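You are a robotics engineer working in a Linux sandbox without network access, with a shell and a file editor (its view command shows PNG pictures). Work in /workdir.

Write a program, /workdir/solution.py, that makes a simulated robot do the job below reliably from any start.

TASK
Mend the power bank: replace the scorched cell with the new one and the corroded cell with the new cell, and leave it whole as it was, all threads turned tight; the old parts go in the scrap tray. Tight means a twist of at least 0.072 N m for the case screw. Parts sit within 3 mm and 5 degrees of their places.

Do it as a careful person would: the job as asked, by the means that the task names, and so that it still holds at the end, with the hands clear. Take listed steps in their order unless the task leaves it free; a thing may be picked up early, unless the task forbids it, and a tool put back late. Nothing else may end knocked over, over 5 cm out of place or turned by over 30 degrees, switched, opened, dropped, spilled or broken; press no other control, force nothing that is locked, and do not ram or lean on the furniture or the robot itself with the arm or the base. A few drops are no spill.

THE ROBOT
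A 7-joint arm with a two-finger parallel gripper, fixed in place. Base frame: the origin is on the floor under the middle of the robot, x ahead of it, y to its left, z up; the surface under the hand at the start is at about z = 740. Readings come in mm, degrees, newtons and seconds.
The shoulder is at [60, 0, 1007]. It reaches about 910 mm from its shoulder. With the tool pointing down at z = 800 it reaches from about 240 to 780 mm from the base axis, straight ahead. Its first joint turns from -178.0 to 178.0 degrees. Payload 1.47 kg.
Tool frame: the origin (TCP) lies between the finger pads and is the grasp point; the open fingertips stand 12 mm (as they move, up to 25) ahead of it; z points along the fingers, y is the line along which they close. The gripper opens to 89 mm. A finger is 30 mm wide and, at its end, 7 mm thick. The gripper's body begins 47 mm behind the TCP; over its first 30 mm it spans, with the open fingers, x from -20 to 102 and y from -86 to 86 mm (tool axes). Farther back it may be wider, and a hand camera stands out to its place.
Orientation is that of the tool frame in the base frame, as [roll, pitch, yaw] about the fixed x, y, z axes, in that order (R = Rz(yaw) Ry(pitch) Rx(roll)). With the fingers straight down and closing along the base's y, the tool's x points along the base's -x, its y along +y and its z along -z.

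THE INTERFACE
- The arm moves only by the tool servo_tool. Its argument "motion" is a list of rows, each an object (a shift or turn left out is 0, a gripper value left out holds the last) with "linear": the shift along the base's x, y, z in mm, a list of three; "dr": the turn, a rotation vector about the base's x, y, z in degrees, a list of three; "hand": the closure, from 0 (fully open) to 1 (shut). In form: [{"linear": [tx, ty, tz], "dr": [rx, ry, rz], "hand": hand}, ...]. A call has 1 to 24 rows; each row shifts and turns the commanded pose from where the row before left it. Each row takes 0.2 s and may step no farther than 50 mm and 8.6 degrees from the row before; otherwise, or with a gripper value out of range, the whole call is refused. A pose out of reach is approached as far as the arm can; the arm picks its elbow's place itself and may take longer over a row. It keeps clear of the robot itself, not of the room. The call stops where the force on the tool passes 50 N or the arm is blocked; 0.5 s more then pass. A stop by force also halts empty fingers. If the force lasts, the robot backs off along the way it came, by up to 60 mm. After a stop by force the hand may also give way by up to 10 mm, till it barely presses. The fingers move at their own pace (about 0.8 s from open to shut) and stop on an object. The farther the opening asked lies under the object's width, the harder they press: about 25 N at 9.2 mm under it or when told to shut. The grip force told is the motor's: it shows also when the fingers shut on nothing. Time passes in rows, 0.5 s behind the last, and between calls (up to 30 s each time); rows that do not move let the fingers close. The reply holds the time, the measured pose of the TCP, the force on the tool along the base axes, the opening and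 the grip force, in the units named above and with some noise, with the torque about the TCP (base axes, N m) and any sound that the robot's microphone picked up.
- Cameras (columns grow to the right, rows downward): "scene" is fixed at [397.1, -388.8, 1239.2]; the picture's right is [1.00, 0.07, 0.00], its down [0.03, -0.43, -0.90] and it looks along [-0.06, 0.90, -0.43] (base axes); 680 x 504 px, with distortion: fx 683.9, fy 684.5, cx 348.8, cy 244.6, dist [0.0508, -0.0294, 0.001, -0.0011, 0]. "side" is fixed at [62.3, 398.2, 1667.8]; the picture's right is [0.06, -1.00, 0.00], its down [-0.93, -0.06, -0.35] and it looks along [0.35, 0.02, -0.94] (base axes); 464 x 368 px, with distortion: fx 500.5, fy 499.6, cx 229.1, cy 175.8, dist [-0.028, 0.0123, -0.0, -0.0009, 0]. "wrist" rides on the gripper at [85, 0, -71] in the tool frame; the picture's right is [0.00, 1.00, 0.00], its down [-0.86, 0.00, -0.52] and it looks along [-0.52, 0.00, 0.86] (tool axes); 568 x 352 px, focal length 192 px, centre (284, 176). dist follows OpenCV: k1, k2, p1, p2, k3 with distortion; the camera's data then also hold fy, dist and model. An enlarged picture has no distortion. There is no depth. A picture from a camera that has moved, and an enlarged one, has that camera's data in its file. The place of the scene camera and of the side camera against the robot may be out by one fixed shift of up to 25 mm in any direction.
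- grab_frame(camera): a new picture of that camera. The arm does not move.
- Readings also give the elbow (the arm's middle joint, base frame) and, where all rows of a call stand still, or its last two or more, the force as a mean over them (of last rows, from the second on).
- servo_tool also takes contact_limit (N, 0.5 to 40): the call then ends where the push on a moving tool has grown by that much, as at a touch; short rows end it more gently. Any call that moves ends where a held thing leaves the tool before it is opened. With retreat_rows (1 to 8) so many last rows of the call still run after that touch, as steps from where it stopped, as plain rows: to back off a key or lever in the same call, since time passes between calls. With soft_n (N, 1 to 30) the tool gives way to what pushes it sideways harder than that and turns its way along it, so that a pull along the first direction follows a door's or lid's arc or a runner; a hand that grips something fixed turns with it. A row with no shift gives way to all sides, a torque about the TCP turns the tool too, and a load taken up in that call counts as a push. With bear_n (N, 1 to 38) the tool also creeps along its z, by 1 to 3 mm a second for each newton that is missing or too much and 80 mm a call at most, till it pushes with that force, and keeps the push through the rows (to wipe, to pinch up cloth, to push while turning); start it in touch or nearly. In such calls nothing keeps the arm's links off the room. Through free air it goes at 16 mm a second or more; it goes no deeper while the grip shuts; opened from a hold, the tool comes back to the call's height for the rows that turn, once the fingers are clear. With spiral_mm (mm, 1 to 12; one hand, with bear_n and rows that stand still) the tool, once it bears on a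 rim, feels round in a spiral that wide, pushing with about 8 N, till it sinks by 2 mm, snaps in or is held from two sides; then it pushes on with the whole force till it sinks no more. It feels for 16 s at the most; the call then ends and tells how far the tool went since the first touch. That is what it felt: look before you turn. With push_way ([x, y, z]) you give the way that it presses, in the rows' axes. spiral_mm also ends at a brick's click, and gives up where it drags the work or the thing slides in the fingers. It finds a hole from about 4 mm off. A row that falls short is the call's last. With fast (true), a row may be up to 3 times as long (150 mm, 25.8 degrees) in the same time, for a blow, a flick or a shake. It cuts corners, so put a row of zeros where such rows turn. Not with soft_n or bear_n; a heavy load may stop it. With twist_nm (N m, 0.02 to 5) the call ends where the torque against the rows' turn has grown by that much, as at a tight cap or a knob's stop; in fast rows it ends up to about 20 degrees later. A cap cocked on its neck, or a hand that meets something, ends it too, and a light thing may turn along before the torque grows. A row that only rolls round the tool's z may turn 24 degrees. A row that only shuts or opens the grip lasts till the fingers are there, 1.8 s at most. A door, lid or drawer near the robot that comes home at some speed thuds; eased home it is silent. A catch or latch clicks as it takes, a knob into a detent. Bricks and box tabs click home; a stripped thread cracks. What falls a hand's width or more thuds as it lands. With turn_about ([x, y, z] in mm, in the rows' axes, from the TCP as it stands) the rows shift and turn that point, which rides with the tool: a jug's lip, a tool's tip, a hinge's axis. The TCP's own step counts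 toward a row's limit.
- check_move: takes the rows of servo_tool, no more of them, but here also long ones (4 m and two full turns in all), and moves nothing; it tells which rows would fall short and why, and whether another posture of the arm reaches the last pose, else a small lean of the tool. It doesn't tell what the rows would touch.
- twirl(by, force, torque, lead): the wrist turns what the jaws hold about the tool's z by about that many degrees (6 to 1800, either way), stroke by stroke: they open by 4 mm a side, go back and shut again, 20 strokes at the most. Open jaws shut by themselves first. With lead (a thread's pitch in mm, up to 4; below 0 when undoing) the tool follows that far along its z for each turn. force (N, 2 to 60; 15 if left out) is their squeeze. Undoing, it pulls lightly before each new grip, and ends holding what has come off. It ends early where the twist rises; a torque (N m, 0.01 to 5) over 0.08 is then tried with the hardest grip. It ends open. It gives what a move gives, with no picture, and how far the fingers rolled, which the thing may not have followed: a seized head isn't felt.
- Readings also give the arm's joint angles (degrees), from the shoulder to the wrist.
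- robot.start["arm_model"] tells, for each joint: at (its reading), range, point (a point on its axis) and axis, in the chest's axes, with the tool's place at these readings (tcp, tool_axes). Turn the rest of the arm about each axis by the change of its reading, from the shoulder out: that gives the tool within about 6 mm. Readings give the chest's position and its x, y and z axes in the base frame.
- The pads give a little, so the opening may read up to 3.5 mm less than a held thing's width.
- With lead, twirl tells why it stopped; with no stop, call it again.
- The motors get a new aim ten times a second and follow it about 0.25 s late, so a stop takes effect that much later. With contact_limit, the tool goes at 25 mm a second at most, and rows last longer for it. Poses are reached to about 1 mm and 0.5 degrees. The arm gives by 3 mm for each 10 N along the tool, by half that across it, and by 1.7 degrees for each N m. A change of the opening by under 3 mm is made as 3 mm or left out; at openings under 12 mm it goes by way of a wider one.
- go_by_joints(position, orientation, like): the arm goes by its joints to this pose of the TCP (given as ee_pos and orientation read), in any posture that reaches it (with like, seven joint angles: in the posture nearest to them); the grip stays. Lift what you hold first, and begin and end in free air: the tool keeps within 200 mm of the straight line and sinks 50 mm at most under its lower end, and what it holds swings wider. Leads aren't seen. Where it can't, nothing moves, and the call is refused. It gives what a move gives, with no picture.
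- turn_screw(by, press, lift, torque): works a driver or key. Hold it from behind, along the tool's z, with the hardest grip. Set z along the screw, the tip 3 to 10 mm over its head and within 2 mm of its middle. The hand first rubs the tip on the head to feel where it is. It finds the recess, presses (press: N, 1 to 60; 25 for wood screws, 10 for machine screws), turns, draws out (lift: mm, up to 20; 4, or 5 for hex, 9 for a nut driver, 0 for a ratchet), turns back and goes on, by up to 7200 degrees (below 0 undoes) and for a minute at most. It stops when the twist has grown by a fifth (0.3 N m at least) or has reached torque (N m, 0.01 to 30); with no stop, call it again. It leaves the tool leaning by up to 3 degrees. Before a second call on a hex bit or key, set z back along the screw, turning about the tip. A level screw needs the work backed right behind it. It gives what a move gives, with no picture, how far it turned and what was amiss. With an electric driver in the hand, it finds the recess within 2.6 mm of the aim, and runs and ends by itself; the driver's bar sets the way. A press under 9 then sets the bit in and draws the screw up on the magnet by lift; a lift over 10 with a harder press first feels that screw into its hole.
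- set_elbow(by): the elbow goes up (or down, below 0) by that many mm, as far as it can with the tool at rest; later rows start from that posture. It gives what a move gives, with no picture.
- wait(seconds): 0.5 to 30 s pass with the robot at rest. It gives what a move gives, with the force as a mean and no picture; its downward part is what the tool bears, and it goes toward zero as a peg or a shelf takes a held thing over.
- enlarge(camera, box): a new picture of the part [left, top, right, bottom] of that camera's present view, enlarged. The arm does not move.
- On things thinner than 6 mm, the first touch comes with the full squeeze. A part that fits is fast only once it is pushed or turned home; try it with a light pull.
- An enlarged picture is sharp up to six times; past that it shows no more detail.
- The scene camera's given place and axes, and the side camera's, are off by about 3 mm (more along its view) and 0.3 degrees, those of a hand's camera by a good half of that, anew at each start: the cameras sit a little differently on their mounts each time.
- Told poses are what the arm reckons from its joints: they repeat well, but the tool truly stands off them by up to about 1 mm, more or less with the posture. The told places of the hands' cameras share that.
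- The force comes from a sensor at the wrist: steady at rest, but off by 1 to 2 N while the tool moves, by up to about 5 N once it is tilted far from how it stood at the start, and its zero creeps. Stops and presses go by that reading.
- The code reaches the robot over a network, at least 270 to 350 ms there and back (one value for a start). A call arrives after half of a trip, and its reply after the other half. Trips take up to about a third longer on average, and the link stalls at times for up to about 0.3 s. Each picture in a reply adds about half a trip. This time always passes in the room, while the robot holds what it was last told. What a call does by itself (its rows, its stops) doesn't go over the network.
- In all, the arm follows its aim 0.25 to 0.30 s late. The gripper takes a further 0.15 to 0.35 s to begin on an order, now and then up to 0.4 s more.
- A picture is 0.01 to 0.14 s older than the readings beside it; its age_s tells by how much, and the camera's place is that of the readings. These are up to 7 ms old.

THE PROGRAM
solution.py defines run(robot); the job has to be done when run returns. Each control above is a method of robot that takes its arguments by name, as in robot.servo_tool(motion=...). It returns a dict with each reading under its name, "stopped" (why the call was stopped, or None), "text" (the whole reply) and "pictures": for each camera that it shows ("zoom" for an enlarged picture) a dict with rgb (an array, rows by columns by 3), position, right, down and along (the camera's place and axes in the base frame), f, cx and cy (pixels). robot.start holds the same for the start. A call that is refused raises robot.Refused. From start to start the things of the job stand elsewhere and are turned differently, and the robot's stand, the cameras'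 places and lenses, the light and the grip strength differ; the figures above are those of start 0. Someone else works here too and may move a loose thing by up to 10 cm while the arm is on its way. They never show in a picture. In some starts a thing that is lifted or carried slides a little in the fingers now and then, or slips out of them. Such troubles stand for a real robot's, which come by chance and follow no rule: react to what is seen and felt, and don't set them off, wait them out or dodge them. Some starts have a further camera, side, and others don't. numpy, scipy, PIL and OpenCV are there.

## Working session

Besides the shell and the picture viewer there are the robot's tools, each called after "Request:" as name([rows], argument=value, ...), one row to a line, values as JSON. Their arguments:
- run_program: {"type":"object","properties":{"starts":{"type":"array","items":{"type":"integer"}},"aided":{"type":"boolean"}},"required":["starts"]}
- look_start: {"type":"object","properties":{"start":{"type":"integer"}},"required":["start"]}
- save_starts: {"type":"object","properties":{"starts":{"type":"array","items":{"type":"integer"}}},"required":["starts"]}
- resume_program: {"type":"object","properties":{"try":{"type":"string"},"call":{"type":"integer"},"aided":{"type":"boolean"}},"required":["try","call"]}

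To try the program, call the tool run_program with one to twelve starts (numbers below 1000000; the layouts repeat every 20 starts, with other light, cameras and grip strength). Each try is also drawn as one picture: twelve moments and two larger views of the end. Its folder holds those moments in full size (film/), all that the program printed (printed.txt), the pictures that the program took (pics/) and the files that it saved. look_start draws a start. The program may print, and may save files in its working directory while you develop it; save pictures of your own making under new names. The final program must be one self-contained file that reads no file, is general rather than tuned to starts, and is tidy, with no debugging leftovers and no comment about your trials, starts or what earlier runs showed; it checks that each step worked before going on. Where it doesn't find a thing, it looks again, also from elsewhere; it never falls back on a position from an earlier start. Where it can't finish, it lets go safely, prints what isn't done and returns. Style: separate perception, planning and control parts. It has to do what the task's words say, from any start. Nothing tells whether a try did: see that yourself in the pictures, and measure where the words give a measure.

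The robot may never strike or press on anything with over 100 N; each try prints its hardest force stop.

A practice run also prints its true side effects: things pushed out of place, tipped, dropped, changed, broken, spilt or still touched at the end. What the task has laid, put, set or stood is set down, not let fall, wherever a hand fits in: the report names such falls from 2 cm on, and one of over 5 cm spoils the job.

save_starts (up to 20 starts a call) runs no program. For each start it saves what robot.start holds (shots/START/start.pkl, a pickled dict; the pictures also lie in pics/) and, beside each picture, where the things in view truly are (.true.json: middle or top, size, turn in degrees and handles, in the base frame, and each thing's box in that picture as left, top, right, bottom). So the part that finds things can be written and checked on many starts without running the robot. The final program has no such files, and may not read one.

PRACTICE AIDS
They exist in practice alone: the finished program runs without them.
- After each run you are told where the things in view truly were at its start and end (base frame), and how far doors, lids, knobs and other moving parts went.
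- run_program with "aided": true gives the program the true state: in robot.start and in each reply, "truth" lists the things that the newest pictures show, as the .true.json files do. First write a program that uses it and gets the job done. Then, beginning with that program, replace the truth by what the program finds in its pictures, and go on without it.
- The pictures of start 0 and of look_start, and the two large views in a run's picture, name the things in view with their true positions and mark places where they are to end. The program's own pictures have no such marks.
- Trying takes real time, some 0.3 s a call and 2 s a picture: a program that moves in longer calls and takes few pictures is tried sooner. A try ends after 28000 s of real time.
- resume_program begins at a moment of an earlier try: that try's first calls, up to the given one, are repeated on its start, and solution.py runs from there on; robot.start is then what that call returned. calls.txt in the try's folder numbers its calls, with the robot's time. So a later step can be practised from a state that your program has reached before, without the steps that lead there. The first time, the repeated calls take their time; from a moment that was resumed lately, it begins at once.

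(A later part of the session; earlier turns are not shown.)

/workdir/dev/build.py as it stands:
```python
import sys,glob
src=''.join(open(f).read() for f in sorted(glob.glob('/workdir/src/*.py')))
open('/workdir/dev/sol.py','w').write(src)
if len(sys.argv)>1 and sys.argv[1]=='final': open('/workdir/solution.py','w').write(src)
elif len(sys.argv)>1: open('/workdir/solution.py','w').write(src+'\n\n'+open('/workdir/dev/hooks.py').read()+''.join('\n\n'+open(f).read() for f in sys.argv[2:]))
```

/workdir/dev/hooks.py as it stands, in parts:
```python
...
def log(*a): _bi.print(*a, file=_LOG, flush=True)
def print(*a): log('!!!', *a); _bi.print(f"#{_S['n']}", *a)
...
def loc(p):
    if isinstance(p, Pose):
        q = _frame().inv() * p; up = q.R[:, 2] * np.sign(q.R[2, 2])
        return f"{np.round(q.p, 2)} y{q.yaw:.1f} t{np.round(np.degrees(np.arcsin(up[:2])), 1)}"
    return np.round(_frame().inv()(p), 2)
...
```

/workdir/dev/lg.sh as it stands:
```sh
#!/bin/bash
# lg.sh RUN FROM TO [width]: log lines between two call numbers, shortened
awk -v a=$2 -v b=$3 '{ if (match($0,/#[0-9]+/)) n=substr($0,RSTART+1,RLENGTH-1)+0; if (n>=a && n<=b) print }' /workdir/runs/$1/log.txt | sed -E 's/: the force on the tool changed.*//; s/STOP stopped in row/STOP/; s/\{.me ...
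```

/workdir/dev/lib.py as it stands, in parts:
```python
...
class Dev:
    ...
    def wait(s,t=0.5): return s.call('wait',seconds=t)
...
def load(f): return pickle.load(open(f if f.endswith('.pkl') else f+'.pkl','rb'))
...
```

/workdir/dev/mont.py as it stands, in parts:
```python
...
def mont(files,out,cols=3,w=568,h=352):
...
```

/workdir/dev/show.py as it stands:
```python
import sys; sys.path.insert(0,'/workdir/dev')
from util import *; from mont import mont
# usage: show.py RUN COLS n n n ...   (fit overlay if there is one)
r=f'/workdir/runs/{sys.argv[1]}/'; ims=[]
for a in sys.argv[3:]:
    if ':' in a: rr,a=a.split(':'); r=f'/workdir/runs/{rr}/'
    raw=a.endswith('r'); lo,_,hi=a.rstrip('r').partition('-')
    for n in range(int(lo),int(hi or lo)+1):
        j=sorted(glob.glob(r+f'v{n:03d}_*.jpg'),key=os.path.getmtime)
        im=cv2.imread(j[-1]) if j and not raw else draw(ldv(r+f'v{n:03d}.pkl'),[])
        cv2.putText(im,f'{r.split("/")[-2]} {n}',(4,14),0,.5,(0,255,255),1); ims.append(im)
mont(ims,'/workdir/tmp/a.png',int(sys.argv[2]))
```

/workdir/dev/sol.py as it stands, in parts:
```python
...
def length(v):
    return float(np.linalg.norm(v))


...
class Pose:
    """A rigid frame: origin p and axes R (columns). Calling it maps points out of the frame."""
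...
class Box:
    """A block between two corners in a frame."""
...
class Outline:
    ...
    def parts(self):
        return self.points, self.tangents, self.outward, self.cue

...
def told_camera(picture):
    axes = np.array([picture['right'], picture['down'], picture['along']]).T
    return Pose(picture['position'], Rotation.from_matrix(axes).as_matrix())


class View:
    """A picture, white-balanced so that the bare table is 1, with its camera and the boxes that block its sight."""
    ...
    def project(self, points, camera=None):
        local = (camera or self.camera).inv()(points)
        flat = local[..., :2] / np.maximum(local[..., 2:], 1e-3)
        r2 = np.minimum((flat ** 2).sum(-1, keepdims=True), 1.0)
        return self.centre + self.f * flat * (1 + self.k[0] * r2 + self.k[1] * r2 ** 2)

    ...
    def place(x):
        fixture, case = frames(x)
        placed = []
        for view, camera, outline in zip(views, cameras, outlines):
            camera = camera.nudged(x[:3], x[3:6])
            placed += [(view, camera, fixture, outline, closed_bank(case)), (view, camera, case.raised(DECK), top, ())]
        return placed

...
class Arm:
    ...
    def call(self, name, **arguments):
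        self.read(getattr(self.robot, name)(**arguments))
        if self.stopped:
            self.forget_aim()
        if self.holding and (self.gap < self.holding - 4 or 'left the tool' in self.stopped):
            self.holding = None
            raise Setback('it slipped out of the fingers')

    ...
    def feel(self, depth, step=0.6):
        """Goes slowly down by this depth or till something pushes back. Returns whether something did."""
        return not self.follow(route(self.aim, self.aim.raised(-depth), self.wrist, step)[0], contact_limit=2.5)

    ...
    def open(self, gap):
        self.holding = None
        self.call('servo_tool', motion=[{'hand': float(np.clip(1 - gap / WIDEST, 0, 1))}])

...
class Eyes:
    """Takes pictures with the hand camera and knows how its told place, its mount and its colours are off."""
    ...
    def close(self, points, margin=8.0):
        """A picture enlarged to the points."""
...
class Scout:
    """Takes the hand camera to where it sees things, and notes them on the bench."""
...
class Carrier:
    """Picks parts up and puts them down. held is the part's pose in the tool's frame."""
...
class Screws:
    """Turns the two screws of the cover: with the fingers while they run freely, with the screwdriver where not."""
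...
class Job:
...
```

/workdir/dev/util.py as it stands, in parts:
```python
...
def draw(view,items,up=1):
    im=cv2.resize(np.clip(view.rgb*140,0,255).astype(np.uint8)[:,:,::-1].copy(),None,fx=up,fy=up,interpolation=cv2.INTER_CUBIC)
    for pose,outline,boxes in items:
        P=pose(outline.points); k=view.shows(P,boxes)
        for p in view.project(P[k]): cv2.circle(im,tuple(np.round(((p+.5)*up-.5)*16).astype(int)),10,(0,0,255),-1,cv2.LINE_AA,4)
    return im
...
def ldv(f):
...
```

```bash
cd /workdir && echo == 21; dev/lg.sh 022_start21 365 406 150 | cut -c1-170;  dev/lg.sh 022_start21 428 437 150
```

```text
== 21
#365 777s open<twiddle<by_hand [59.47 -0.63 121.7] y-34.8 t[-0.1 -0.3] F [1.1 0.6 0.8] Tz 0.01 g 15.2 0.1 
#366 778s twiddle<by_hand<do_up [59.4 -0.56 121.7] y-34.8 t[-0.1 -0.3] F [1.1 0.7 0.9] Tz 0.01 g 15.2 0.0 
#367 780s rise<twiddle<by_hand [59.25 -0.84 137.6] y-34.8 t[-0. -0.4] F [0.7 0.8 0.1] Tz 0.0 g 15.2 0.0 
#368 784s go<height<by_hand [58.69 -1.27 136.5] y75.2 t[-0. -0.1] F [0.8 0.8 0.2] Tz 0.0 g 0.0 17.4 
#369 790s feel<height<by_hand [58.62 -1.2 124.8] y75.2 t[0. -0.] F [0.7 0.6 0.9] Tz 0.01 g 0.0 15.1 STOP 24
#370 791s rise<height<by_hand [58.41 -1.41 134.9] y75.2 t[-0. -0.1] F [0.6 0.8 0.2] Tz 0.0 g 0.0 16.6 
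 > height 0.4995732748586761
#371 793s go<look_at_cover<with_driver [59.4 -1.69 144.4] y75.2 t[-0. -0.1] F [0.8 0.8 0.2] Tz 0.01 g 0.0 16.8 
#372 795s go<look_at_cover<with_driver [-1.46 -50.59 159.4] y89.5 t[-0.1 -0.2] F [0.7 0.7 0.4] Tz 0.0 g 0.0 17.6 
 #373 pic v044 sight<look_at_cover<with_driver f 447
 fit sight<look_at_cover<with_driver ['v044'] x [1.59 -0.37 -0. 0. -0. 0.06] share 1.00
 > fit_pose ['[0.7 0.12 40.01] y-0.4 t[-0. -0.]', 1.0]
#374 798s go<look_at_driver<with_driver [249.92 -57.6 150.3] y90.1 t[-0.2 0.3] F [0.7 0.7 0.4] Tz 0.01 g 54.3 0.1 
 #375 pic v045 look_at_driver<with_driver<do_up f 491
 > find_cap [245.65 33.75 89.99] y101.0 t[0. 0.]
#376 800s go<look_at_driver<with_driver [246.1 -50.81 150.3] y90.1 t[-0.2 0.3] F [0.7 0.7 0.2] Tz 0.0 g 54.3 0.0 
 #377 pic v046 look_at_driver<with_driver<do_up f 492
 > find_cap [245.58 33.63 89.99] y101.0 t[0. 0.]
 > choose_hold [('hold', array([-0.8, 3.1, 82.]), 4), '[249.89 27.51 3.99] y101.0 t[0. 0.]', '[0.7 0.12 106.] y179.6 t[0. 0.]']
#378 803s go<pick<with_driver [246.55 26.19 140.9] y101.0 t[0.7 -3.9] F [0.6 0.9 0.5] Tz 0.02 g 54.0 0.1 
#379 804s pick<with_driver<do_up [246.91 26.41 141.4] y101.0 t[0.7 -3.9] F [0.8 0.9 0.4] Tz 0.01 g 54.3 0.1 
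#380 807s pick<with_driver<do_up [247.54 26.48 89.1] y101.0 t[0.7 -3.9] F [0.8 0.9 0.7] Tz 0.02 g 54.0 0.0 
#381 808s pick<with_driver<do_up [247.61 25.7 86.] y100.9 t[0.7 -3.9] F [0.6 0.8 0.4] Tz 0.02 g 54.3 0.1 
#382 810s open<shut<grasp [246.84 26.05 86.3] y101.0 t[1. -3.8] F [0.4 0.8 0.5] Tz 0.01 g 33.8 21.8 
#383 812s rise<pick<with_driver [246.69 26.05 92.8] y101.0 t[1. -3.9] F [0.7 0.8 -0.5] Tz 0.01 g 33.8 21.8 
#384 817s carry<measure_tip<with_driver [4.99 -72.29 124.] y178.4 t[3.9 -0.] F [0.6 0.8 0.] Tz 0.01 g 33.8 21.5 
#385 821s carry<measure_tip<with_driver [1.48 -3.35 190.6] y179.6 t[3.9 0.1] F [0.5 0.8 -0.4] Tz 0.01 g 33.8 21.8 
#386 826s feel<measure_tip<with_driver [1.56 -2.71 177.8] y179.6 t[3.9 0.1] F [0.7 1.1 1.1] Tz 0.02 g 33.8 22.0 STOP 24
#387 828s rise<measure_tip<with_driver [1.41 -2.85 180.7] y179.6 t[3.9 0.1] F [0.6 1. -0.3] Tz 0.02 g 33.8 21.8 
 #388 pic v047 measure_tip<with_driver<do_up f 1149
 > find_tip [-5.5 3.96 81.66]
#389 831s carry<drive<with_driver [-57.91 -3.95 198.8] y179.6 t[3.9 0.1] F [0.8 0.9 -0.3] Tz 0.01 g 33.8 21.6 
#390 832s drive<with_driver<do_up [-58.55 -3.45 188.8] y179.6 t[3.9 0.1] F [0.5 0.9 -0.3] Tz 0.01 g 33.8 21.3 
#391 852s drive<with_driver<do_up [-54.31 1.08 178.5] y117.7 t[8. -2.] F [0.6 1.6 1.1] Tz 0.04 g 33.8 22.0 STOP the twist has grown {'turned': 4.0}
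 text: t: 851.9 | ... 8.0, 93.6, -10.5, 62.0, -28.9] | elbow: [235.1, 47.9, 1243.1] | chest position: [-0.0, 0.0, 1007.1] | chest axes: [[1.0, 0.0, 0.
#392 854s rise<drive<with_driver [-54.52 1.71 193.2] y117.7 t[8. -2.] F [0.5 1.2 -0.5] Tz 0.03 g 33.8 22.1 
#393 858s carry<drive<with_driver [60.39 -4.24 198.5] y179.5 t[3.8 -0.] F [0.5 1.1 -0.4] Tz 0.01 g 33.8 21.5 
#394 859s drive<with_driver<do_up [60.25 -3.96 189.4] y179.4 t[3.8 -0.] F [0.5 1.2 -0.3] Tz 0.02 g 33.8 22.0 
#395 861s settle<drive<with_driver [60.03 -4.17 188.5] y179.4 t[4.3 0.1] F [0.6 1.1 -0.4] Tz 0.02 g 33.8 21.7 
#396 883s drive<with_driver<do_up [63.78 0.85 178.7] y116.6 t[7.2 -2.4] F [0.4 1. 1.2] Tz 0.04 g 33.8 21.6 STOP the twist has grown {'turned': 4.0}
 text: t: 882.9 | ... 2.1, 84.5, -10.4, 66.3, -39.1] | elbow: [258.9, 31.0, 1226.3] | chest position: [-0.0, 0.0, 1007.1] | chest axes: [[1.0, 0.0, 0.
#397 885s rise<drive<with_driver [63.5 1.28 193.3] y116.5 t[7.2 -2.4] F [0.6 1.1 -0.5] Tz 0.02 g 33.8 22.0 
#398 889s carry<measure_tip<with_driver [1.2 -3.92 190.] y179.5 t[4. -0.] F [0.6 1.1 -0.4] Tz 0.02 g 33.8 21.9 
#399 895s feel<measure_tip<with_driver [0.85 -3.42 177.5] y179.4 t[4. -0.] F [0.6 1.1 1.1] Tz 0.02 g 33.8 22.2 STOP 24
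#400 896s rise<measure_tip<with_driver [1.13 -3.7 180.5] y179.4 t[4. -0.] F [0.6 1. -0.4] Tz 0.02 g 33.8 22.0 
 #401 pic v048 measure_tip<with_driver<do_up f 1150
 > find_tip [-6.3 3.17 81.31]
#402 902s carry<with_driver<do_up [171.62 -9.77 123.4] y145.8 t[3.4 -2.2] F [0.3 0.8 -0.5] Tz 0.01 g 33.4 22.1 
#403 905s carry<with_driver<do_up [246.34 27.11 123.8] y101.3 t[0.4 -4.1] F [0.5 0.8 -0.5] Tz 0.01 g 33.4 21.2 
#404 906s lower<with_driver<do_up [247.05 27.54 123.4] y101.4 t[0.9 -3.9] F [0.5 0.9 -0.3] Tz 0.01 g 33.4 22.3 
#405 910s feel<lower<with_driver [247.12 27.75 110.8] y101.3 t[0.9 -3.9] F [0.5 0.9 0.8] Tz 0.01 g 33.4 21.8 STOP 14
#406 912s rise<lower<with_driver [246.91 27.4 115.6] y101.3 t[0.9 -3.9] F [0.5 0.9 -0.5] Tz 0.01 g 33.4 21.9 
#428 946s lower<with_driver<do_up [247.54 30.44 115.7] y100.8 t[0.8 -3.8] F [0.4 1.1 -0.4] Tz 0.01 g 33.4 22.3 
#429 948s feel<lower<with_driver [247.33 30.08 110.8] y100.8 t[0.8 -3.8] F [0.4 1.1 1.] Tz 0.01 g 33.4 22.3 STOP 7
#430 949s rise<lower<with_driver [247.19 30.51 115.6] y100.8 t[0.8 -3.8] F [0.4 1.3 -0.5] Tz 0.01 g 33.4 22.2 
#431 951s lower<with_driver<do_up [246.55 24.64 115.8] y101.3 t[0.9 -3.8] F [0.4 1.1 -0.3] Tz 0.02 g 33.4 21.3 
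#432 953s feel<lower<with_driver [246.98 25.2 110.8] y101.3 t[0.9 -3.8] F [0.4 0.9 0.8] Tz 0.01 g 33.4 22.5 STOP 8
#433 954s rise<lower<with_driver [246.77 24.99 115.3] y101.3 t[0.8 -3.7] F [0.4 1.1 -0.4] Tz 0.01 g 33.4 22.0 
!!! The screwdriver: it does not go into its place.
#434 959s carry<let_go<with_driver [90.91 -95.09 93.6] y101.3 t[0.9 -3.8] F [0.5 1.2 -0.4] Tz 0.01 g 33.4 21.5 
#435 963s feel<let_go<with_driver [91.48 -94.8 80.6] y101.3 t[0.9 -3.8] F [0.6 1.1 0.8] Tz 0.01 g 33.4 21.8 STOP 14
#436 964s open<let_go<with_driver [91.48 -94.8 80.6] y101.3 t[0.9 -3.8] F [0.5 1.1 0.7] Tz 0.01 g 54.0 0.1 
#437 967s rise<let_go<with_driver [91.12 -95.01 145.3] y101.3 t[0.9 -3.8] F [0.4 1.2 0.3] Tz 0.01 g 54.0 0.1 
```

```bash
cd /workdir && grep -A1 "fit find_case" runs/022_start28/log.txt | cut -c1-150; grep "feel<lower" runs/022_start28/log.txt | cut -c1-120 | tail -16;  grep -A1 "fit find_case" runs/022_start26/log.txt | cut -c1-150; grep "feel<lower" runs/022_start26/log.txt | cut -c1-120 | tail -11; python3 dev/show.py 022_start28 2 30 33 022_start26:35 38 022_start29:41-42
```

```text
  fit find_case<look_at_case<open_case ['v016'] x [ 0.14 -0.59  0.    0.   -0.   -0.05] share 0.77
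  > fit_pose ['[ 0.19 -0.52  0.  ] y-0.1 t[-0. -0.]', 0.7727272727272727]
--
  fit find_case<look_at_case<mount ['v022'] x [-0.02  0.17  0.   -0.   -0.    0.  ] share 0.86
  > fit_pose ['[ 0.17 -0.35  0.  ] y-0.1 t[-0.  0.]', 0.8636363636363636]
--
  fit find_case<look_at_case<mount ['v030'] x [ 0.06  0.04  0.   -0.    0.    0.27] share 0.85
  > fit_pose ['[ 0.23 -0.31  0.01] y0.2 t[0. 0.]', 0.8522727272727273]
#134 305s feel<lower<put [ 150.59 -107.62   54.6 ] y-179.8 t[-0.   0.1] F [-0.4 -0.6  0.3] T [0.093, -0.077, 0.02] g 32.
#151 339s feel<lower<put [-331.77   -5.18   27.7 ] y-179.8 t[0.1 0.3] F [-0.3 -0.9  0.8] T [0.106, -0.006, 0.02] g 14.0 
#173 381s feel<lower<put [-184.45  -52.82   71.8 ] y-179.8 t[ 0.  -0.1] F [-0.1 -0.6  0.6] T [0.085, -0.013, 0.01] g 16.
#191 419s feel<lower<put [-21.8    0.21  94.2 ] y-179.9 t[-0.1 -0. ] F [-0.1 -0.7 -0.3] T [0.106, -0.02, 0.01] g 16.0 22
#192 423s feel<lower<put [-21.59  -0.28  80.3 ] y-179.9 t[-0.1 -0. ] F [ 0.1 -0.7  0.5] T [0.12, 0.022, 0.01] g 16.0 21.
#210 458s feel<lower<put [-143.66  -70.25   71.6 ] y179.9 t[ 0.3 -0.1] F [ 0.1 -0.3  0.4] T [0.085, 0.015, 0.01] g 16.0 
#228 494s feel<lower<put [ 21.19   0.26 108.7 ] y-179.8 t[-0.   0.1] F [-0.1 -0.8 -0.1] T [0.106, 0.008, 0.01] g 16.0 22
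#232 500s feel<lower<put [ 21.76  -0.3  109.5 ] y-179.8 t[ 0.1 -0.4] F [-0.2 -0.5  0.3] T [0.113, 0.029, 0.01] g 16.0 21
#235 504s feel<lower<put [ 20.77   0.12 109.  ] y-179.8 t[-0.1  0.1] F [ 0.1 -0.5 -0.3] T [0.078, 0.008, 0.0] g 16.0 21.
#238 509s feel<lower<put [ 22.53   0.2  110.2 ] y179.7 t[-0.1  0.1] F [ 0.4 -0.5  0.8] T [0.092, 0.05, 0.01] g 16.0 22.2
#241 514s feel<lower<put [ 21.48  -1.15 109.4 ] y-179.8 t[-0.1 -0. ] F [ 0.3 -0.4  0.1] T [0.063, 0.05, 0.0] g 16.0 22.2
#244 519s feel<lower<put [ 21.97   0.48 109.6 ] y-179.8 t[-0.   0.1] F [ 0.1 -0.5  0.4] T [0.063, 0.064, 0.01] g 16.0 22
#247 523s feel<lower<put [ 19.15  -0.53 110.3 ] y-179.8 t[-0.1  0.1] F [ 0.4 -0.3  0.5] T [0.077, 0.05, 0.0] g 16.0 22.2
#250 528s feel<lower<put [ 24.16   0.57 110.2 ] y179.8 t[-0.  -0.4] F [ 0.2 -0.4  0.5] T [0.071, 0.015, 0.0] g 16.0 22.2
#253 533s feel<lower<put [ 19.14   0.74 110.2 ] y-179.7 t[-0.1 -0. ] F [ 0.6 -0.3  0.5] T [0.105, 0.079, 0.01] g 16.0 22
#256 537s feel<lower<put [ 23.67  -0.78 110.1 ] y-179.7 t[-0.1  0.1] F [ 0.6 -0.4  0.3] T [0.056, 0.071, 0.01] g 16.0 22
  fit find_case<look_at_case<open_case ['v016'] x [-0.67 -0.35  0.    0.   -0.    0.09] share 0.88
  > fit_pose ['[-0.67 -0.28  0.  ] y0.1 t[-0. -0.]', 0.875]
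--
  fit find_case<look_at_case<mount ['v022'] x [ 0.13 -0.04  0.    0.   -0.   -0.03] share 0.91
  > fit_pose ['[-0.54 -0.32  0.  ] y0.1 t[-0. -0.]', 0.9090909090909091]
--
  fit find_case<look_at_case<mount ['v030'] x [ 0.12 -0.32  0.    0.   -0.   -0.01] share 0.86
  > fit_pose ['[-0.41 -0.64  0.01] y0.1 t[-0. -0.]', 0.8636363636363636]
--
  fit find_case<look_at_case<mount ['v035'] x [-0.06 -0.03  0.    0.   -0.    0.06] share 0.86
  > fit_pose ['[-0.47 -0.67  0.01] y0.1 t[-0. -0.]', 0.8636363636363636]
#234 523s feel<lower<put [20.66  0.05 79.9 ] y179.9 t[-0.1 -0.1] F [-0.1  0.4  0.4] T [-0.035, -0.021, 0.01] g 16.0 28.0
#255 568s feel<lower<put [ -0.9   -0.29 121.4 ] y-179.6 t[-0.   0.1] F [-0.1  0.1  0.8] T [-0.021, -0.021, 0.01] g 14.0 
#259 573s feel<lower<put [ -0.48  -0.71 121.3 ] y-179.6 t[0.1 0. ] F [0.2 0.2 0.4] T [-0.021, 0.05, 0.0] g 14.0 28.1 q7 
#262 578s feel<lower<put [ -1.54  -0.22 121.3 ] y179.9 t[0.  0.1] F [-0.  -0.1  0.8] T [0.007, -0.035, 0.0] g 14.0 27.7 
#265 583s feel<lower<put [  0.58  -1.21 121.3 ] y-179.7 t[-0.   0.1] F [-0.1 -0.1  0.6] T [-0.007, -0.035, -0.01] g 14.0
#268 588s feel<lower<put [  0.09  -1.14 121.2 ] y-179.7 t[-0.   0.1] F [ 0.1 -0.   0.6] T [-0.028, 0.0, -0.02] g 14.0 28
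#271 593s feel<lower<put [ -1.11   0.77 121.2 ] y179.8 t[0.  0.1] F [ 0.1 -0.1  0.3] T [0.021, 0.007, 0.0] g 14.0 28.5 q
#274 598s feel<lower<put [ -3.1   -1.77 121.  ] y-179.7 t[-0.   0.1] F [-0.1  0.   0.6] T [-0.014, -0.042, 0.0] g 14.0 2
#277 602s feel<lower<put [  2.14   0.49 121.1 ] y-179.7 t[-0.   0.1] F [-0.1 -0.1  0.5] T [-0.014, -0.014, 0.0] g 14.0 2
#280 608s feel<lower<put [ -3.66   0.21 121.2 ] y-179.7 t[-0.   0.1] F [-0.1  0.1  0.8] T [-0.035, -0.035, 0.0] g 14.0 2
#283 612s feel<lower<put [  2.    -1.35 121.1 ] y-179.7 t[ 0.1 -0.4] F [-0.1  0.1  0.4] T [-0.014, -0.042, 0.01] g 14.0 
```

View /workdir/tmp/a.png

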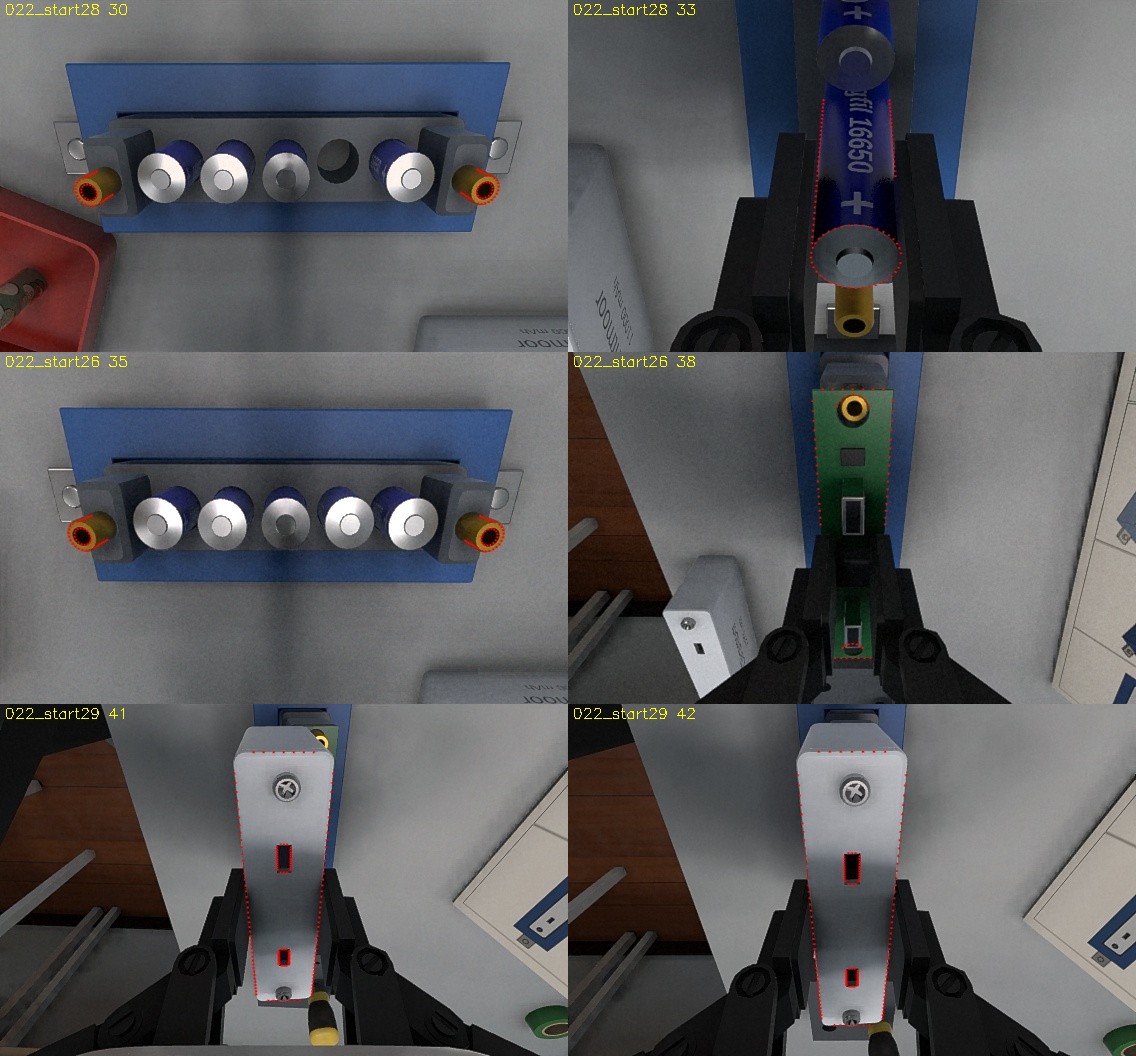

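```bash
cd /workdir && cat dev/xs.py | head -50; grep -n "TRUTH" -r runs/020_start0/log.txt runs/019_start3/log.txt | head -3; python3 - <<'E'
import json,glob
f=sorted(glob.glob('/workdir/shots/0/*true.json')+glob.glob('/workdir/shots/0/pics/*true.json'))
print(f); print(json.dumps(json.load(open(f[0])))[:1500])
E
```

```text
def scene(job, p, zoom=6, cam='scene'):
    v = _S.get(cam) or View(job.robot.grab_frame(camera=cam)['pictures'][cam]); _S[cam] = v
    c = v.project(np.array(p)); h = v.size / 2 / zoom; c = np.clip(c, h, v.size - h)
    z = View(job.robot.enlarge(camera=cam, box=[*(c - h).tolist(), *(c + h).tolist()])['pictures']['zoom'])
    cv2.imwrite(z.name + '_scene.jpg', z.raw[:, :, ::-1].astype('uint8'))
def restore(robot, run):
    robot.start = dict(robot.start, **robot._r.wait(seconds=0.5)); job = Job(robot)
    st = _pickle.load(open(f'/workdir/runs/{run}/state.pkl', 'rb'))
    for k, v in st.items():
        if isinstance(v, tuple): setattr(job, k, Pose(*v))
        else: setattr(job.eyes, k, v)
    return job
def restore_pic(robot, run, name):
    robot.start = dict(robot.start, **robot._r.wait(seconds=0.5)); job = Job(robot)
    d = _pickle.load(open(f'/workdir/runs/{run}/{name}.pkl', 'rb'))
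    for k, v in d['state'].items(): setattr(job, k, Pose(*v))
    job.eyes.mount, job.eyes.white = d['mount'], d['white']
    return job
runs/019_start3/log.txt:46:   TRUTH case screw [-58.91   1.12  93.3 ] [9.0, 9.0, 14.0] 92.0 0 [826.0, 840.0]
runs/019_start3/log.txt:47:   TRUTH case screw [59.89  0.82 98.3 ] [9.0, 9.0, 14.0] -158.0 0 [831.0, 845.0]
runs/019_start3/log.txt:52:   TRUTH case screw [-58.91   1.12  93.3 ] [9.0, 9.0, 14.0] -148.0 0 [826.0, 840.0]
['/workdir/shots/0/pics/000_scene.true.json', '/workdir/shots/0/pics/000_side.true.json', '/workdir/shots/0/pics/000_wrist.true.json']
{"time_s": 0.0, "things": [{"name": "lower case", "centre": [378.0, 364.0, 789.0], "size": [140.0, 32.0, 87.0], "yaw": -45.0, "tilt": 0, "foot_top_z": [746.0, 833.0], "box": [331, 291, 422, 345]}, {"name": "circuit board", "centre": [378.0, 364.0, 824.0], "size": [132.0, 24.0, 16.0], "yaw": -45.0, "tilt": 0, "foot_top_z": [816.0, 832.0]}, {"name": "top cover", "centre": [378.0, 364.0, 808.0], "size": [140.0, 32.0, 56.0], "yaw": -45.0, "tilt": 0, "foot_top_z": [780.0, 836.0], "box": [331, 247, 423, 333]}, {"name": "cell", "centre": [514.0, 189.0, 776.0], "size": [16.0, 16.0, 65.0], "yaw": -45.0, "tilt": 0, "foot_top_z": [744.0, 809.0], "box": [491, 371, 511, 412]}, {"name": "cell", "centre": [557.0, 146.0, 776.0], "size": [16.0, 16.0, 65.0], "yaw": -45.0, "tilt": 0, "foot_top_z": [744.0, 809.0], "box": [540, 400, 563, 442]}, {"name": "case screw", "centre": [336.0, 406.0, 833.0], "size": [9.0, 9.0, 14.0], "yaw": -45.0, "tilt": 0, "foot_top_z": [826.0, 840.0], "box": [341, 248, 347, 254]}, {"name": "case screw", "centre": [420.0, 322.0, 833.0], "size": [9.0, 9.0, 14.0], "yaw": -45.0, "tilt": 0, "foot_top_z": [826.0, 840.0], "box": [405, 281, 414, 287]}, {"name": "scrap tray", "top": [215.0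, 542.0, 742.0], "size": [122.0, 92.0], "yaw": -50.0}, {"name": "stubby screwdriver", "centre": [578.0, 214.0, 792.0], "size": [95.0, 36.0, 33.0], "yaw": -3.0, "tilt": 88, "foot_top_z": [743.0, 841.0], "handles": [[576.0, 213.0, 818.0]], "box": [542, 334, 581, 401]}, {"name": "leaflet", "centr
```

```bash
cd /workdir && cat > dev/xs.py <<'E'
def _cook(o):
    if isinstance(o, list): return [_cook(q) for q in o]
    if isinstance(o, tuple) and o and isinstance(o[0], str):
        if o[0] == 'Pose': return Pose(o[1], o[2])
        if o[0] == 'Box': return Box(_cook(o[1]), o[2], o[3])
        c = globals()[o[0]]; x = c.__new__(c); x.__dict__.update({k: _cook(v) for k, v in o[1].items()}); return x
    return o
def scene(job, p, zoom=6, cam='scene'):
    robot = job.arm.robot
    pic = robot.grab_frame(camera=cam)['pictures'][cam]; v = _S.get(cam) or View(pic, told_camera(pic)); _S[cam] = v
    c = v.project(np.array(p)); h = v.size / 2 / zoom; c = np.clip(c, h, v.size - h)
    pic = robot.enlarge(camera=cam, box=[*(c - h).tolist(), *(c + h).tolist()])['pictures']['zoom']; z = View(pic, told_camera(pic))
    cv2.imwrite(z.name + '_scene.jpg', z.raw[:, :, ::-1].astype('uint8'))
def restore(robot, run, name):
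    """A Job with the state of that picture; the arm is where the resumed call left it."""
    robot.start = dict(robot.start, **robot._r.wait(seconds=0.5)); job = Job(robot)
    robot.start['pictures'] = {'scene': 0, 'wrist': 0}
    d = _pickle.load(open(f'/workdir/runs/{run}/v{name:03d}.pkl', 'rb'))
    b = job.bench = _S['bench'] = _cook(d['bench']); b.table = _pickle.load(open(f'/workdir/runs/{run}/table.pkl', 'rb'))
    s = job.scout = Scout.__new__(Scout); s.arm, s.eyes, s.bench = job.arm, Eyes(job.arm), b
    s.eyes.errors, s.eyes.mount, s.eyes.white = d['eyes']
    job.carrier = Carrier(s); job.carrier.held = _cook(d['held']); job.kinds = d['kinds']
    job.cover, job.board = b.parts[:2]; job.cells = b.parts[2:7]; job.spares = b.parts[7:9]; job.driver = b.parts[9]
    job.screws = Screws(job.carrier, job.cover, job.driver)
    if job.carrier.held: job.arm.holding = job.arm.gap
    return job
def _which(robot, table):
    """The entry of table whose key (x, y) is the tool's place."""
    p = np.array(robot._r.wait(seconds=0.5)['ee_pos'])
    return table[min(table, key=lambda k: length(p[:2] - k))]
E
cat > dev/x6.py <<'E'
def _run0(robot):
    run, pic = _which(robot, {(484, 258): ('022_start26', 38), (535, 208): ('022_start28', 33), (378, 293): ('022_start29', 42), (751, 173): ('022_start21', 48)})
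    job = restore(robot, run, pic); arm = job.arm
    log('case', loc(job.bench.case), 'holder', loc(job.bench.holder))
    scene(job, arm.tool((0, 0, 45)))
    arm.feel(8, 1.2)
    scene(job, arm.tool((0, 0, 45)))
    for k in range(2):
        arm.call('servo_tool', motion=[{}] * 3, bear_n=6, spiral_mm=4)
        log(_S['reply']['text'][:900])
    scene(job, arm.tool((0, 0, 45)))
    job.scout.eyes.close(arm.tool((0, 0, 30)), 50)
E
python3 dev/build.py dev dev/xs.py dev/x6.py
```

```text
(no output)
```

Request:
resume_program(try="022_start26", call=258)

```text
start 26: the program ran to its end; ended at 592 s after 12 calls; force stops 0; side effects: pb board is still touched; picture: runs/023_start26/film.png
truly, at the start (base frame, mm): lower case middle [484.0, 258.0, 789.0], turned -45.0 degrees; circuit board middle [484.0, 258.0, 824.0], turned -45.0 degrees; top cover middle [484.0, 258.0, 808.0], turned -45.0 degrees; cell middle [620.0, 83.0, 776.0], turned -45.0 degrees; cell middle [663.0, 40.0, 776.0], turned -45.0 degrees; case screw middle [442.0, 300.0, 833.0], turned -45.0 degrees; case screw middle [526.0, 216.0, 833.0], turned -45.0 degrees; scrap tray top [297.0, 389.0, 742.0], turned -63.0 degrees; scrap tray middle [297.0, 389.0, 755.0], turned -63.0 degrees
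truly, at the end (base frame, mm): lower case middle [485.0, 258.0, 790.0], turned -45.0 degrees; circuit board middle [487.0, 259.0, 824.0], turned -45.0 degrees; top cover middle [514.0, 71.0, 768.0], turned -45.0 degrees; cell middle [455.0, 288.0, 783.0], turned -45.0 degrees; cell middle [470.0, 273.0, 783.0], turned -45.0 degrees; cell middle [485.0, 258.0, 783.0], turned -45.0 degrees; cell middle [501.0, 244.0, 783.0], turned -45.0 degrees; cell middle [515.0, 228.0, 783.0], turned -45.0 degrees; case screw middle [472.0, 114.0, 793.0], turned -166.0 degrees; case screw middle [556.0, 29.0, 793.0], turned -165.0 degrees; scorched cell middle [286.0, 407.0, 774.0], turned -45.0 degrees; corroded cell middle [306.0, 367.0, 774.0], turned -45.0 degrees; scrap tray top [297.0, 389.0, 742.0], turned -63.0 degrees; scrap tray middle [297.0, 389.0, 755.0], turned -63.0 degrees; stubby screwdriver middle [684.0, 107.0, 792.0], turned -3.0 degrees; leaflet middle [700.0, 422.0, 873.0], turned -33.0 degrees
```

```bash
cd /workdir && cut -c1-420 runs/023_start26/log.txt | grep -v "pic\|part" | head -40; python3 - <<'E'
import sys; sys.path.insert(0,'dev')
from util import *; from mont import mont
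r='runs/023_start26/'
ims=[cv2.resize(cv2.imread(f),(568,421)) for f in sorted(glob.glob(r+'*_scene.jpg'))]
ims.append(cv2.resize(draw(ldv(sorted(glob.glob(r+'v*.pkl'))[-1]),[]),(568,421)))
mont(ims,'tmp/a.png',2)
E
```

```text
case [-0.47 -0.67  0.01] y0.1 t[0. 0.] holder [249.83  -1.01  -0.01] y-0.0 t[0. 0.]
#3 577s feel [ -0.13  -0.92 121.1 ] y-179.6 t[0.1 0. ] F [0.1 0.1 0.5] T [-0.007, 0.021, 0.0] g 14.0 28.1 q7 -98 STOP stopped in row 7: the force on the tool changed by as much as was asked; the commanded pose now lies 
#6 582s  [ -1.89   0.84 104.6 ] y-179.9 t[-1.8  0.4] F [0.5 0.1 1. ] T [-0.035, -0.092, 0.01] g 14.0 28.5 q7 -95 STOP stopped in row 3: it sank and bears again, or is held from two sides; the commanded pose is now the  {'the tool went since the first touch': [-0.3, 2.0, -14.5]}
t: 582.2
ee_pos: [483.8, 259.3, 844.4]
orientation: [-179.6, 1.8, 135.1]
contact_force: [0.4, -0.3, 1.0]
mean force: [0.11, -0.61, 2.95]
ft_torque: [-0.09, -0.04, 0.01]
finger_gap: 14.0
grip_force: 28.5
joint angles: [8.1, 15.8, 25.0, 120.3, -11.8, 45.9, -94.6]
elbow: [180.9, 40.0, 1276.0]
joints allow a turn about the tool's z of: [280.0, -110.0]
the tool went since the first touch: [-0.3, 2.0, -14.5]
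chest position: [0.1, 0.1, 1007.1]
chest axes: [[1.0, 0.0, 0.0], [0.0, 1.0, 0.0], [0.0, 0.0, 1.0]]
stopped in row 3: it sank and bears again, or is held from two sides; the commanded pose is now the measured one
#7 591s  [  0.3    2.47 104.9 ] y-179.9 t[-1.4  0.8] F [-0.1 -0.6  0.8] T [-0.028, 0.028, 0.0] g 14.0 27.9 q7 -95 STOP stopped in row 3: it sank and bears again, or is held from two sides; the commanded pose is now the  {'the tool went since the first touch': [2.3, -0.6, 0.2]}
t: 590.6
ee_pos: [486.5, 258.9, 844.7]
orientation: [-179.2, 1.4, 135.1]
contact_force: [-0.5, -0.4, 0.8]
mean force: [-0.52, -1.92, 6.07]
ft_torque: [0.0, 0.04, 0.0]
finger_gap: 14.0
grip_force: 27.9
joint angles: [7.9, 16.5, 25.0, 119.3, -11.5, 46.8, -95.1]
elbow: [184.0, 40.0, 1274.1]
joints allow a turn about the tool's z of: [280.0, -110.0]
the tool went since the first touch: [2.3, -0.6, 0.2]
chest position: [0.1, 0.1, 1007.1]
chest axes: [[1.0, -0.0001, 0.0], [0.0001, 1.0, 0.0], [0.0, 0.0, 1.0]]
stopped in row 3: it sank and bears again, or is held from two sides; the commanded pose is now the measured one
END 590.6
```

View /workdir/tmp/a.png

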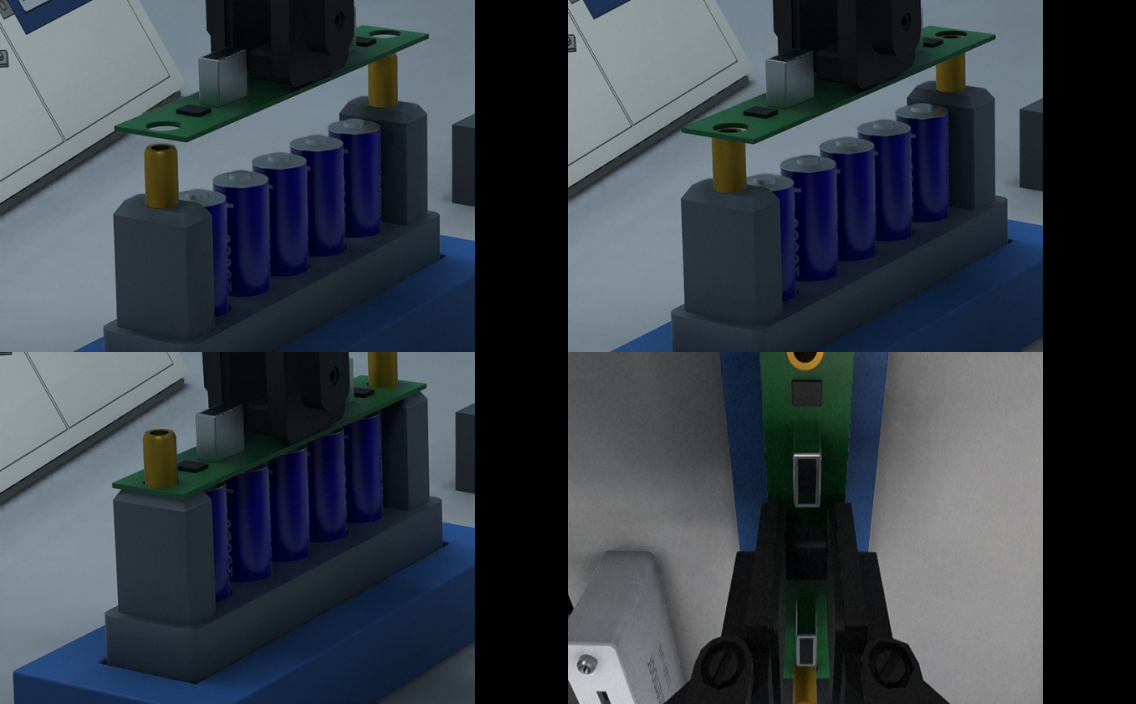

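```bash
cd /workdir && sed -i 's/for k in range(2):/for k in range(1):/; s/^        log(_S\[.reply.\].*$//' dev/x6.py && python3 dev/build.py dev dev/xs.py dev/x6.py
```

```text
(no output)
```

Request:
resume_program(try="022_start28", call=231)

```text
start 28: the program ran to its end; ended at 517 s after 11 calls; force stops 0; side effects: pb cell3 is still touched; picture: runs/024_start28/film.png
truly, at the start (base frame, mm): lower case middle [520.0, 223.0, 789.0], turned -45.0 degrees; circuit board middle [520.0, 223.0, 824.0], turned -45.0 degrees; top cover middle [520.0, 223.0, 808.0], turned -45.0 degrees; cell middle [655.0, 47.0, 776.0], turned -45.0 degrees; cell middle [698.0, 5.0, 776.0], turned -45.0 degrees; case screw middle [478.0, 265.0, 833.0], turned -45.0 degrees; case screw middle [562.0, 181.0, 833.0], turned -45.0 degrees; scrap tray top [358.0, 298.0, 742.0], turned -69.0 degrees
truly, at the end (base frame, mm): lower case middle [520.0, 223.0, 789.0], turned -45.0 degrees; circuit board middle [283.0, 455.0, 748.0], turned -45.0 degrees; top cover middle [549.0, 40.0, 768.0], turned -45.0 degrees; cell middle [490.0, 253.0, 782.0], turned -45.0 degrees; cell middle [505.0, 238.0, 782.0], turned -44.0 degrees; cell middle [520.0, 223.0, 782.0], turned -45.0 degrees; cell middle [535.0, 209.0, 783.0], turned -45.0 degrees; cell middle [549.0, 193.0, 782.0], turned -45.0 degrees; case screw middle [508.0, 82.0, 793.0], turned -166.0 degrees; case screw middle [592.0, -3.0, 793.0], turned -165.0 degrees; scorched cell middle [352.0, 317.0, 774.0], turned -45.0 degrees; corroded cell middle [369.0, 276.0, 774.0], turned -45.0 degrees; scrap tray top [358.0, 298.0, 742.0], turned -69.0 degrees; scrap tray middle [358.0, 298.0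, 755.0], turned -69.0 degrees; stubby screwdriver middle [719.0, 72.0, 792.0], turned -3.0 degrees; leaflet middle [789.0, 385.0, 873.0], turned -41.0 degrees
```

Request:
resume_program(try="022_start29", call=273)

```text
start 29: the program ran to its end; ended at 602 s after 11 calls; force stops 0; side effects: pb hood is still touched; picture: runs/025_start29/film.png
truly, at the start (base frame, mm): lower case middle [378.0, 293.0, 789.0], turned -45.0 degrees; circuit board middle [378.0, 293.0, 824.0], turned -45.0 degrees; top cover middle [378.0, 293.0, 808.0], turned -45.0 degrees; cell middle [514.0, 118.0, 776.0], turned -45.0 degrees; cell middle [557.0, 76.0, 776.0], turned -45.0 degrees; case screw middle [336.0, 335.0, 833.0], turned -45.0 degrees; case screw middle [420.0, 251.0, 833.0], turned -45.0 degrees; scrap tray top [171.0, 437.0, 742.0], turned -54.0 degrees; stubby screwdriver middle [578.0, 143.0, 792.0], turned -3.0 degrees
truly, at the end (base frame, mm): lower case middle [379.0, 294.0, 790.0], turned -45.0 degrees; circuit board middle [379.0, 294.0, 825.0], turned -45.0 degrees; top cover middle [380.0, 294.0, 808.0], turned -45.0 degrees; cell middle [364.0, 309.0, 783.0], turned -45.0 degrees; cell middle [394.0, 279.0, 783.0], turned -45.0 degrees; case screw middle [337.0, 337.0, 838.0], turned -164.0 degrees; case screw middle [421.0, 253.0, 838.0], turned -154.0 degrees; scorched cell middle [157.0, 456.0, 774.0], turned -45.0 degrees; corroded cell middle [183.0, 420.0, 774.0], turned -45.0 degrees; scrap tray top [171.0, 437.0, 742.0], turned -54.0 degrees; stubby screwdriver middle [578.0, 143.0, 792.0], turned -3.0 degrees; scrap tray middle [171.0, 437.0, 755.0], turned -54.0 degrees; leaflet middle [575.0, 559.0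, 873.0], turned -61.0 degrees
```

Request:
resume_program(try="022_start21", call=406)

```text
start 21: the program ran to its end; ended at 933 s after 11 calls; force stops 0; side effects: pb driver is still touched; picture: runs/026_start21/film.png
truly, at the start (base frame, mm): lower case middle [555.0, 329.0, 789.0], turned -45.0 degrees; circuit board middle [555.0, 329.0, 824.0], turned -45.0 degrees; top cover middle [555.0, 329.0, 808.0], turned -45.0 degrees; cell middle [691.0, 153.0, 776.0], turned -45.0 degrees; cell middle [733.0, 111.0, 776.0], turned -45.0 degrees; case screw middle [513.0, 371.0, 833.0], turned -45.0 degrees; case screw middle [597.0, 287.0, 833.0], turned -45.0 degrees; scrap tray top [438.0, 504.0, 742.0], turned -78.0 degrees
truly, at the end (base frame, mm): lower case middle [555.0, 329.0, 789.0], turned -45.0 degrees; circuit board middle [555.0, 328.0, 824.0], turned -45.0 degrees; top cover middle [556.0, 329.0, 808.0], turned -45.0 degrees; cell middle [540.0, 344.0, 782.0], turned -45.0 degrees; cell middle [569.0, 314.0, 782.0], turned -45.0 degrees; case screw middle [513.0, 371.0, 833.0], turned 167.0 degrees; case screw middle [597.0, 287.0, 833.0], turned 166.0 degrees; scorched cell middle [436.0, 529.0, 774.0], turned -37.0 degrees; corroded cell middle [445.0, 486.0, 774.0], turned -45.0 degrees; scrap tray top [438.0, 504.0, 742.0], turned -78.0 degrees; stubby screwdriver middle [755.0, 177.0, 792.0], turned 20.0 degrees; leaflet middle [797.0, 518.0, 873.0], turned -52.0 degrees; insulating tape middle [1093.0, 357.0, 749.0], turned -57.0 degrees
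```

```bash
cd /workdir && for r in 024_start28 025_start29 026_start21; do echo $r; cut -c1-330 runs/$r/log.txt | grep -v "pic\|part" ; done; python3 - <<'E'
import sys; sys.path.insert(0,'dev')
from util import *; from mont import mont
ims=[]
for r in ('runs/024_start28/','runs/025_start29/','runs/026_start21/'):
    ims+=[cv2.imread(f) for f in sorted(glob.glob(r+'*_scene.jpg'))][1:]
mont(ims,'tmp/a.png',2)
E
```

```text
024_start28
case [ 0.23 -0.31  0.01] y0.2 t[0. 0.] holder [249.5    0.92  -0.  ] y-0.1 t[0. 0.]
#3 503s feel [ 21.69  -0.51 109.2 ] y-179.8 t[ 0.1 -0.4] F [ 0.  -0.6 -0.2] T [0.085, 0.029, 0.0] g 16.0 21.8 q7 -103 STOP stopped in row 7: the force on the tool changed by as much as was asked; the commanded pose now lies 
#6 515s  [19.84  1.31 80.  ] y179.8 t[-0.6  0.2] F [ 0.4 -1.3  0.9] T [0.07, 0.029, 0.0] g 16.0 21.9 q7 -100 STOP stopped in row 3: it sank and bears again, or is held from two sides; the commanded pose is now the  {'the tool went since the first touch': [-0.3, 2.9, 0.0]}
END 515.3
025_start29
case [ 0.32 -0.52  0.01] y-0.0 t[0. 0.] holder [249.95  -1.06  -0.01] y0.0 t[0. 0.]
#3 590s feel [ -1.96  -0.66 147.6 ] y-179.8 t[0.2 0.1] F [-0.4  0.2  0.7] T [0.042, -0.127, 0.02] g 32.4 27.8 q7 -93 STOP stopped in row 7: the force on the tool changed by as much as was asked; the commanded pose now lies 
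#6 600s  [ -2.32   1.95 108.9 ] y179.9 t[ 0.2 -1. ] F [-0.1 -0.4  0.3] T [0.049, -0.05, -0.01] g 32.4 27.6 q7 -92 STOP stopped in row 3: it sank and bears again, or is held from two sides; the commanded pose is now the  {'the tool went since the first touch': [1.2, 1.7, -38.1]}
END 599.9
026_start21
case [0.7  0.12 0.  ] y-0.4 t[0. 0.] holder [249.9   -0.49  -0.01] y0.0 t[0. 0.]
#3 918s feel [246.98  27.89 110.7 ] y101.3 t[ 0.8 -3.9] F [0.7 1.  1. ] T [-0.099, 0.071, 0.01] g 33.4 22.2 q7 -38 STOP stopped in row 7: the force on the tool changed by as much as was asked; the commanded pose now lies 
#6 931s  [248.75  23.44  85.  ] y101.0 t[-0.7 -2.3] F [0.4 0.4 0.4] T [-0.156, 0.028, 0.01] g 33.4 21.9 q7 -36 STOP stopped in row 3: it sank and bears again, or is held from two sides; the commanded pose is now the  {'the tool went since the first touch': [-2.0, -4.3, -25.8]}
END 931.0
```

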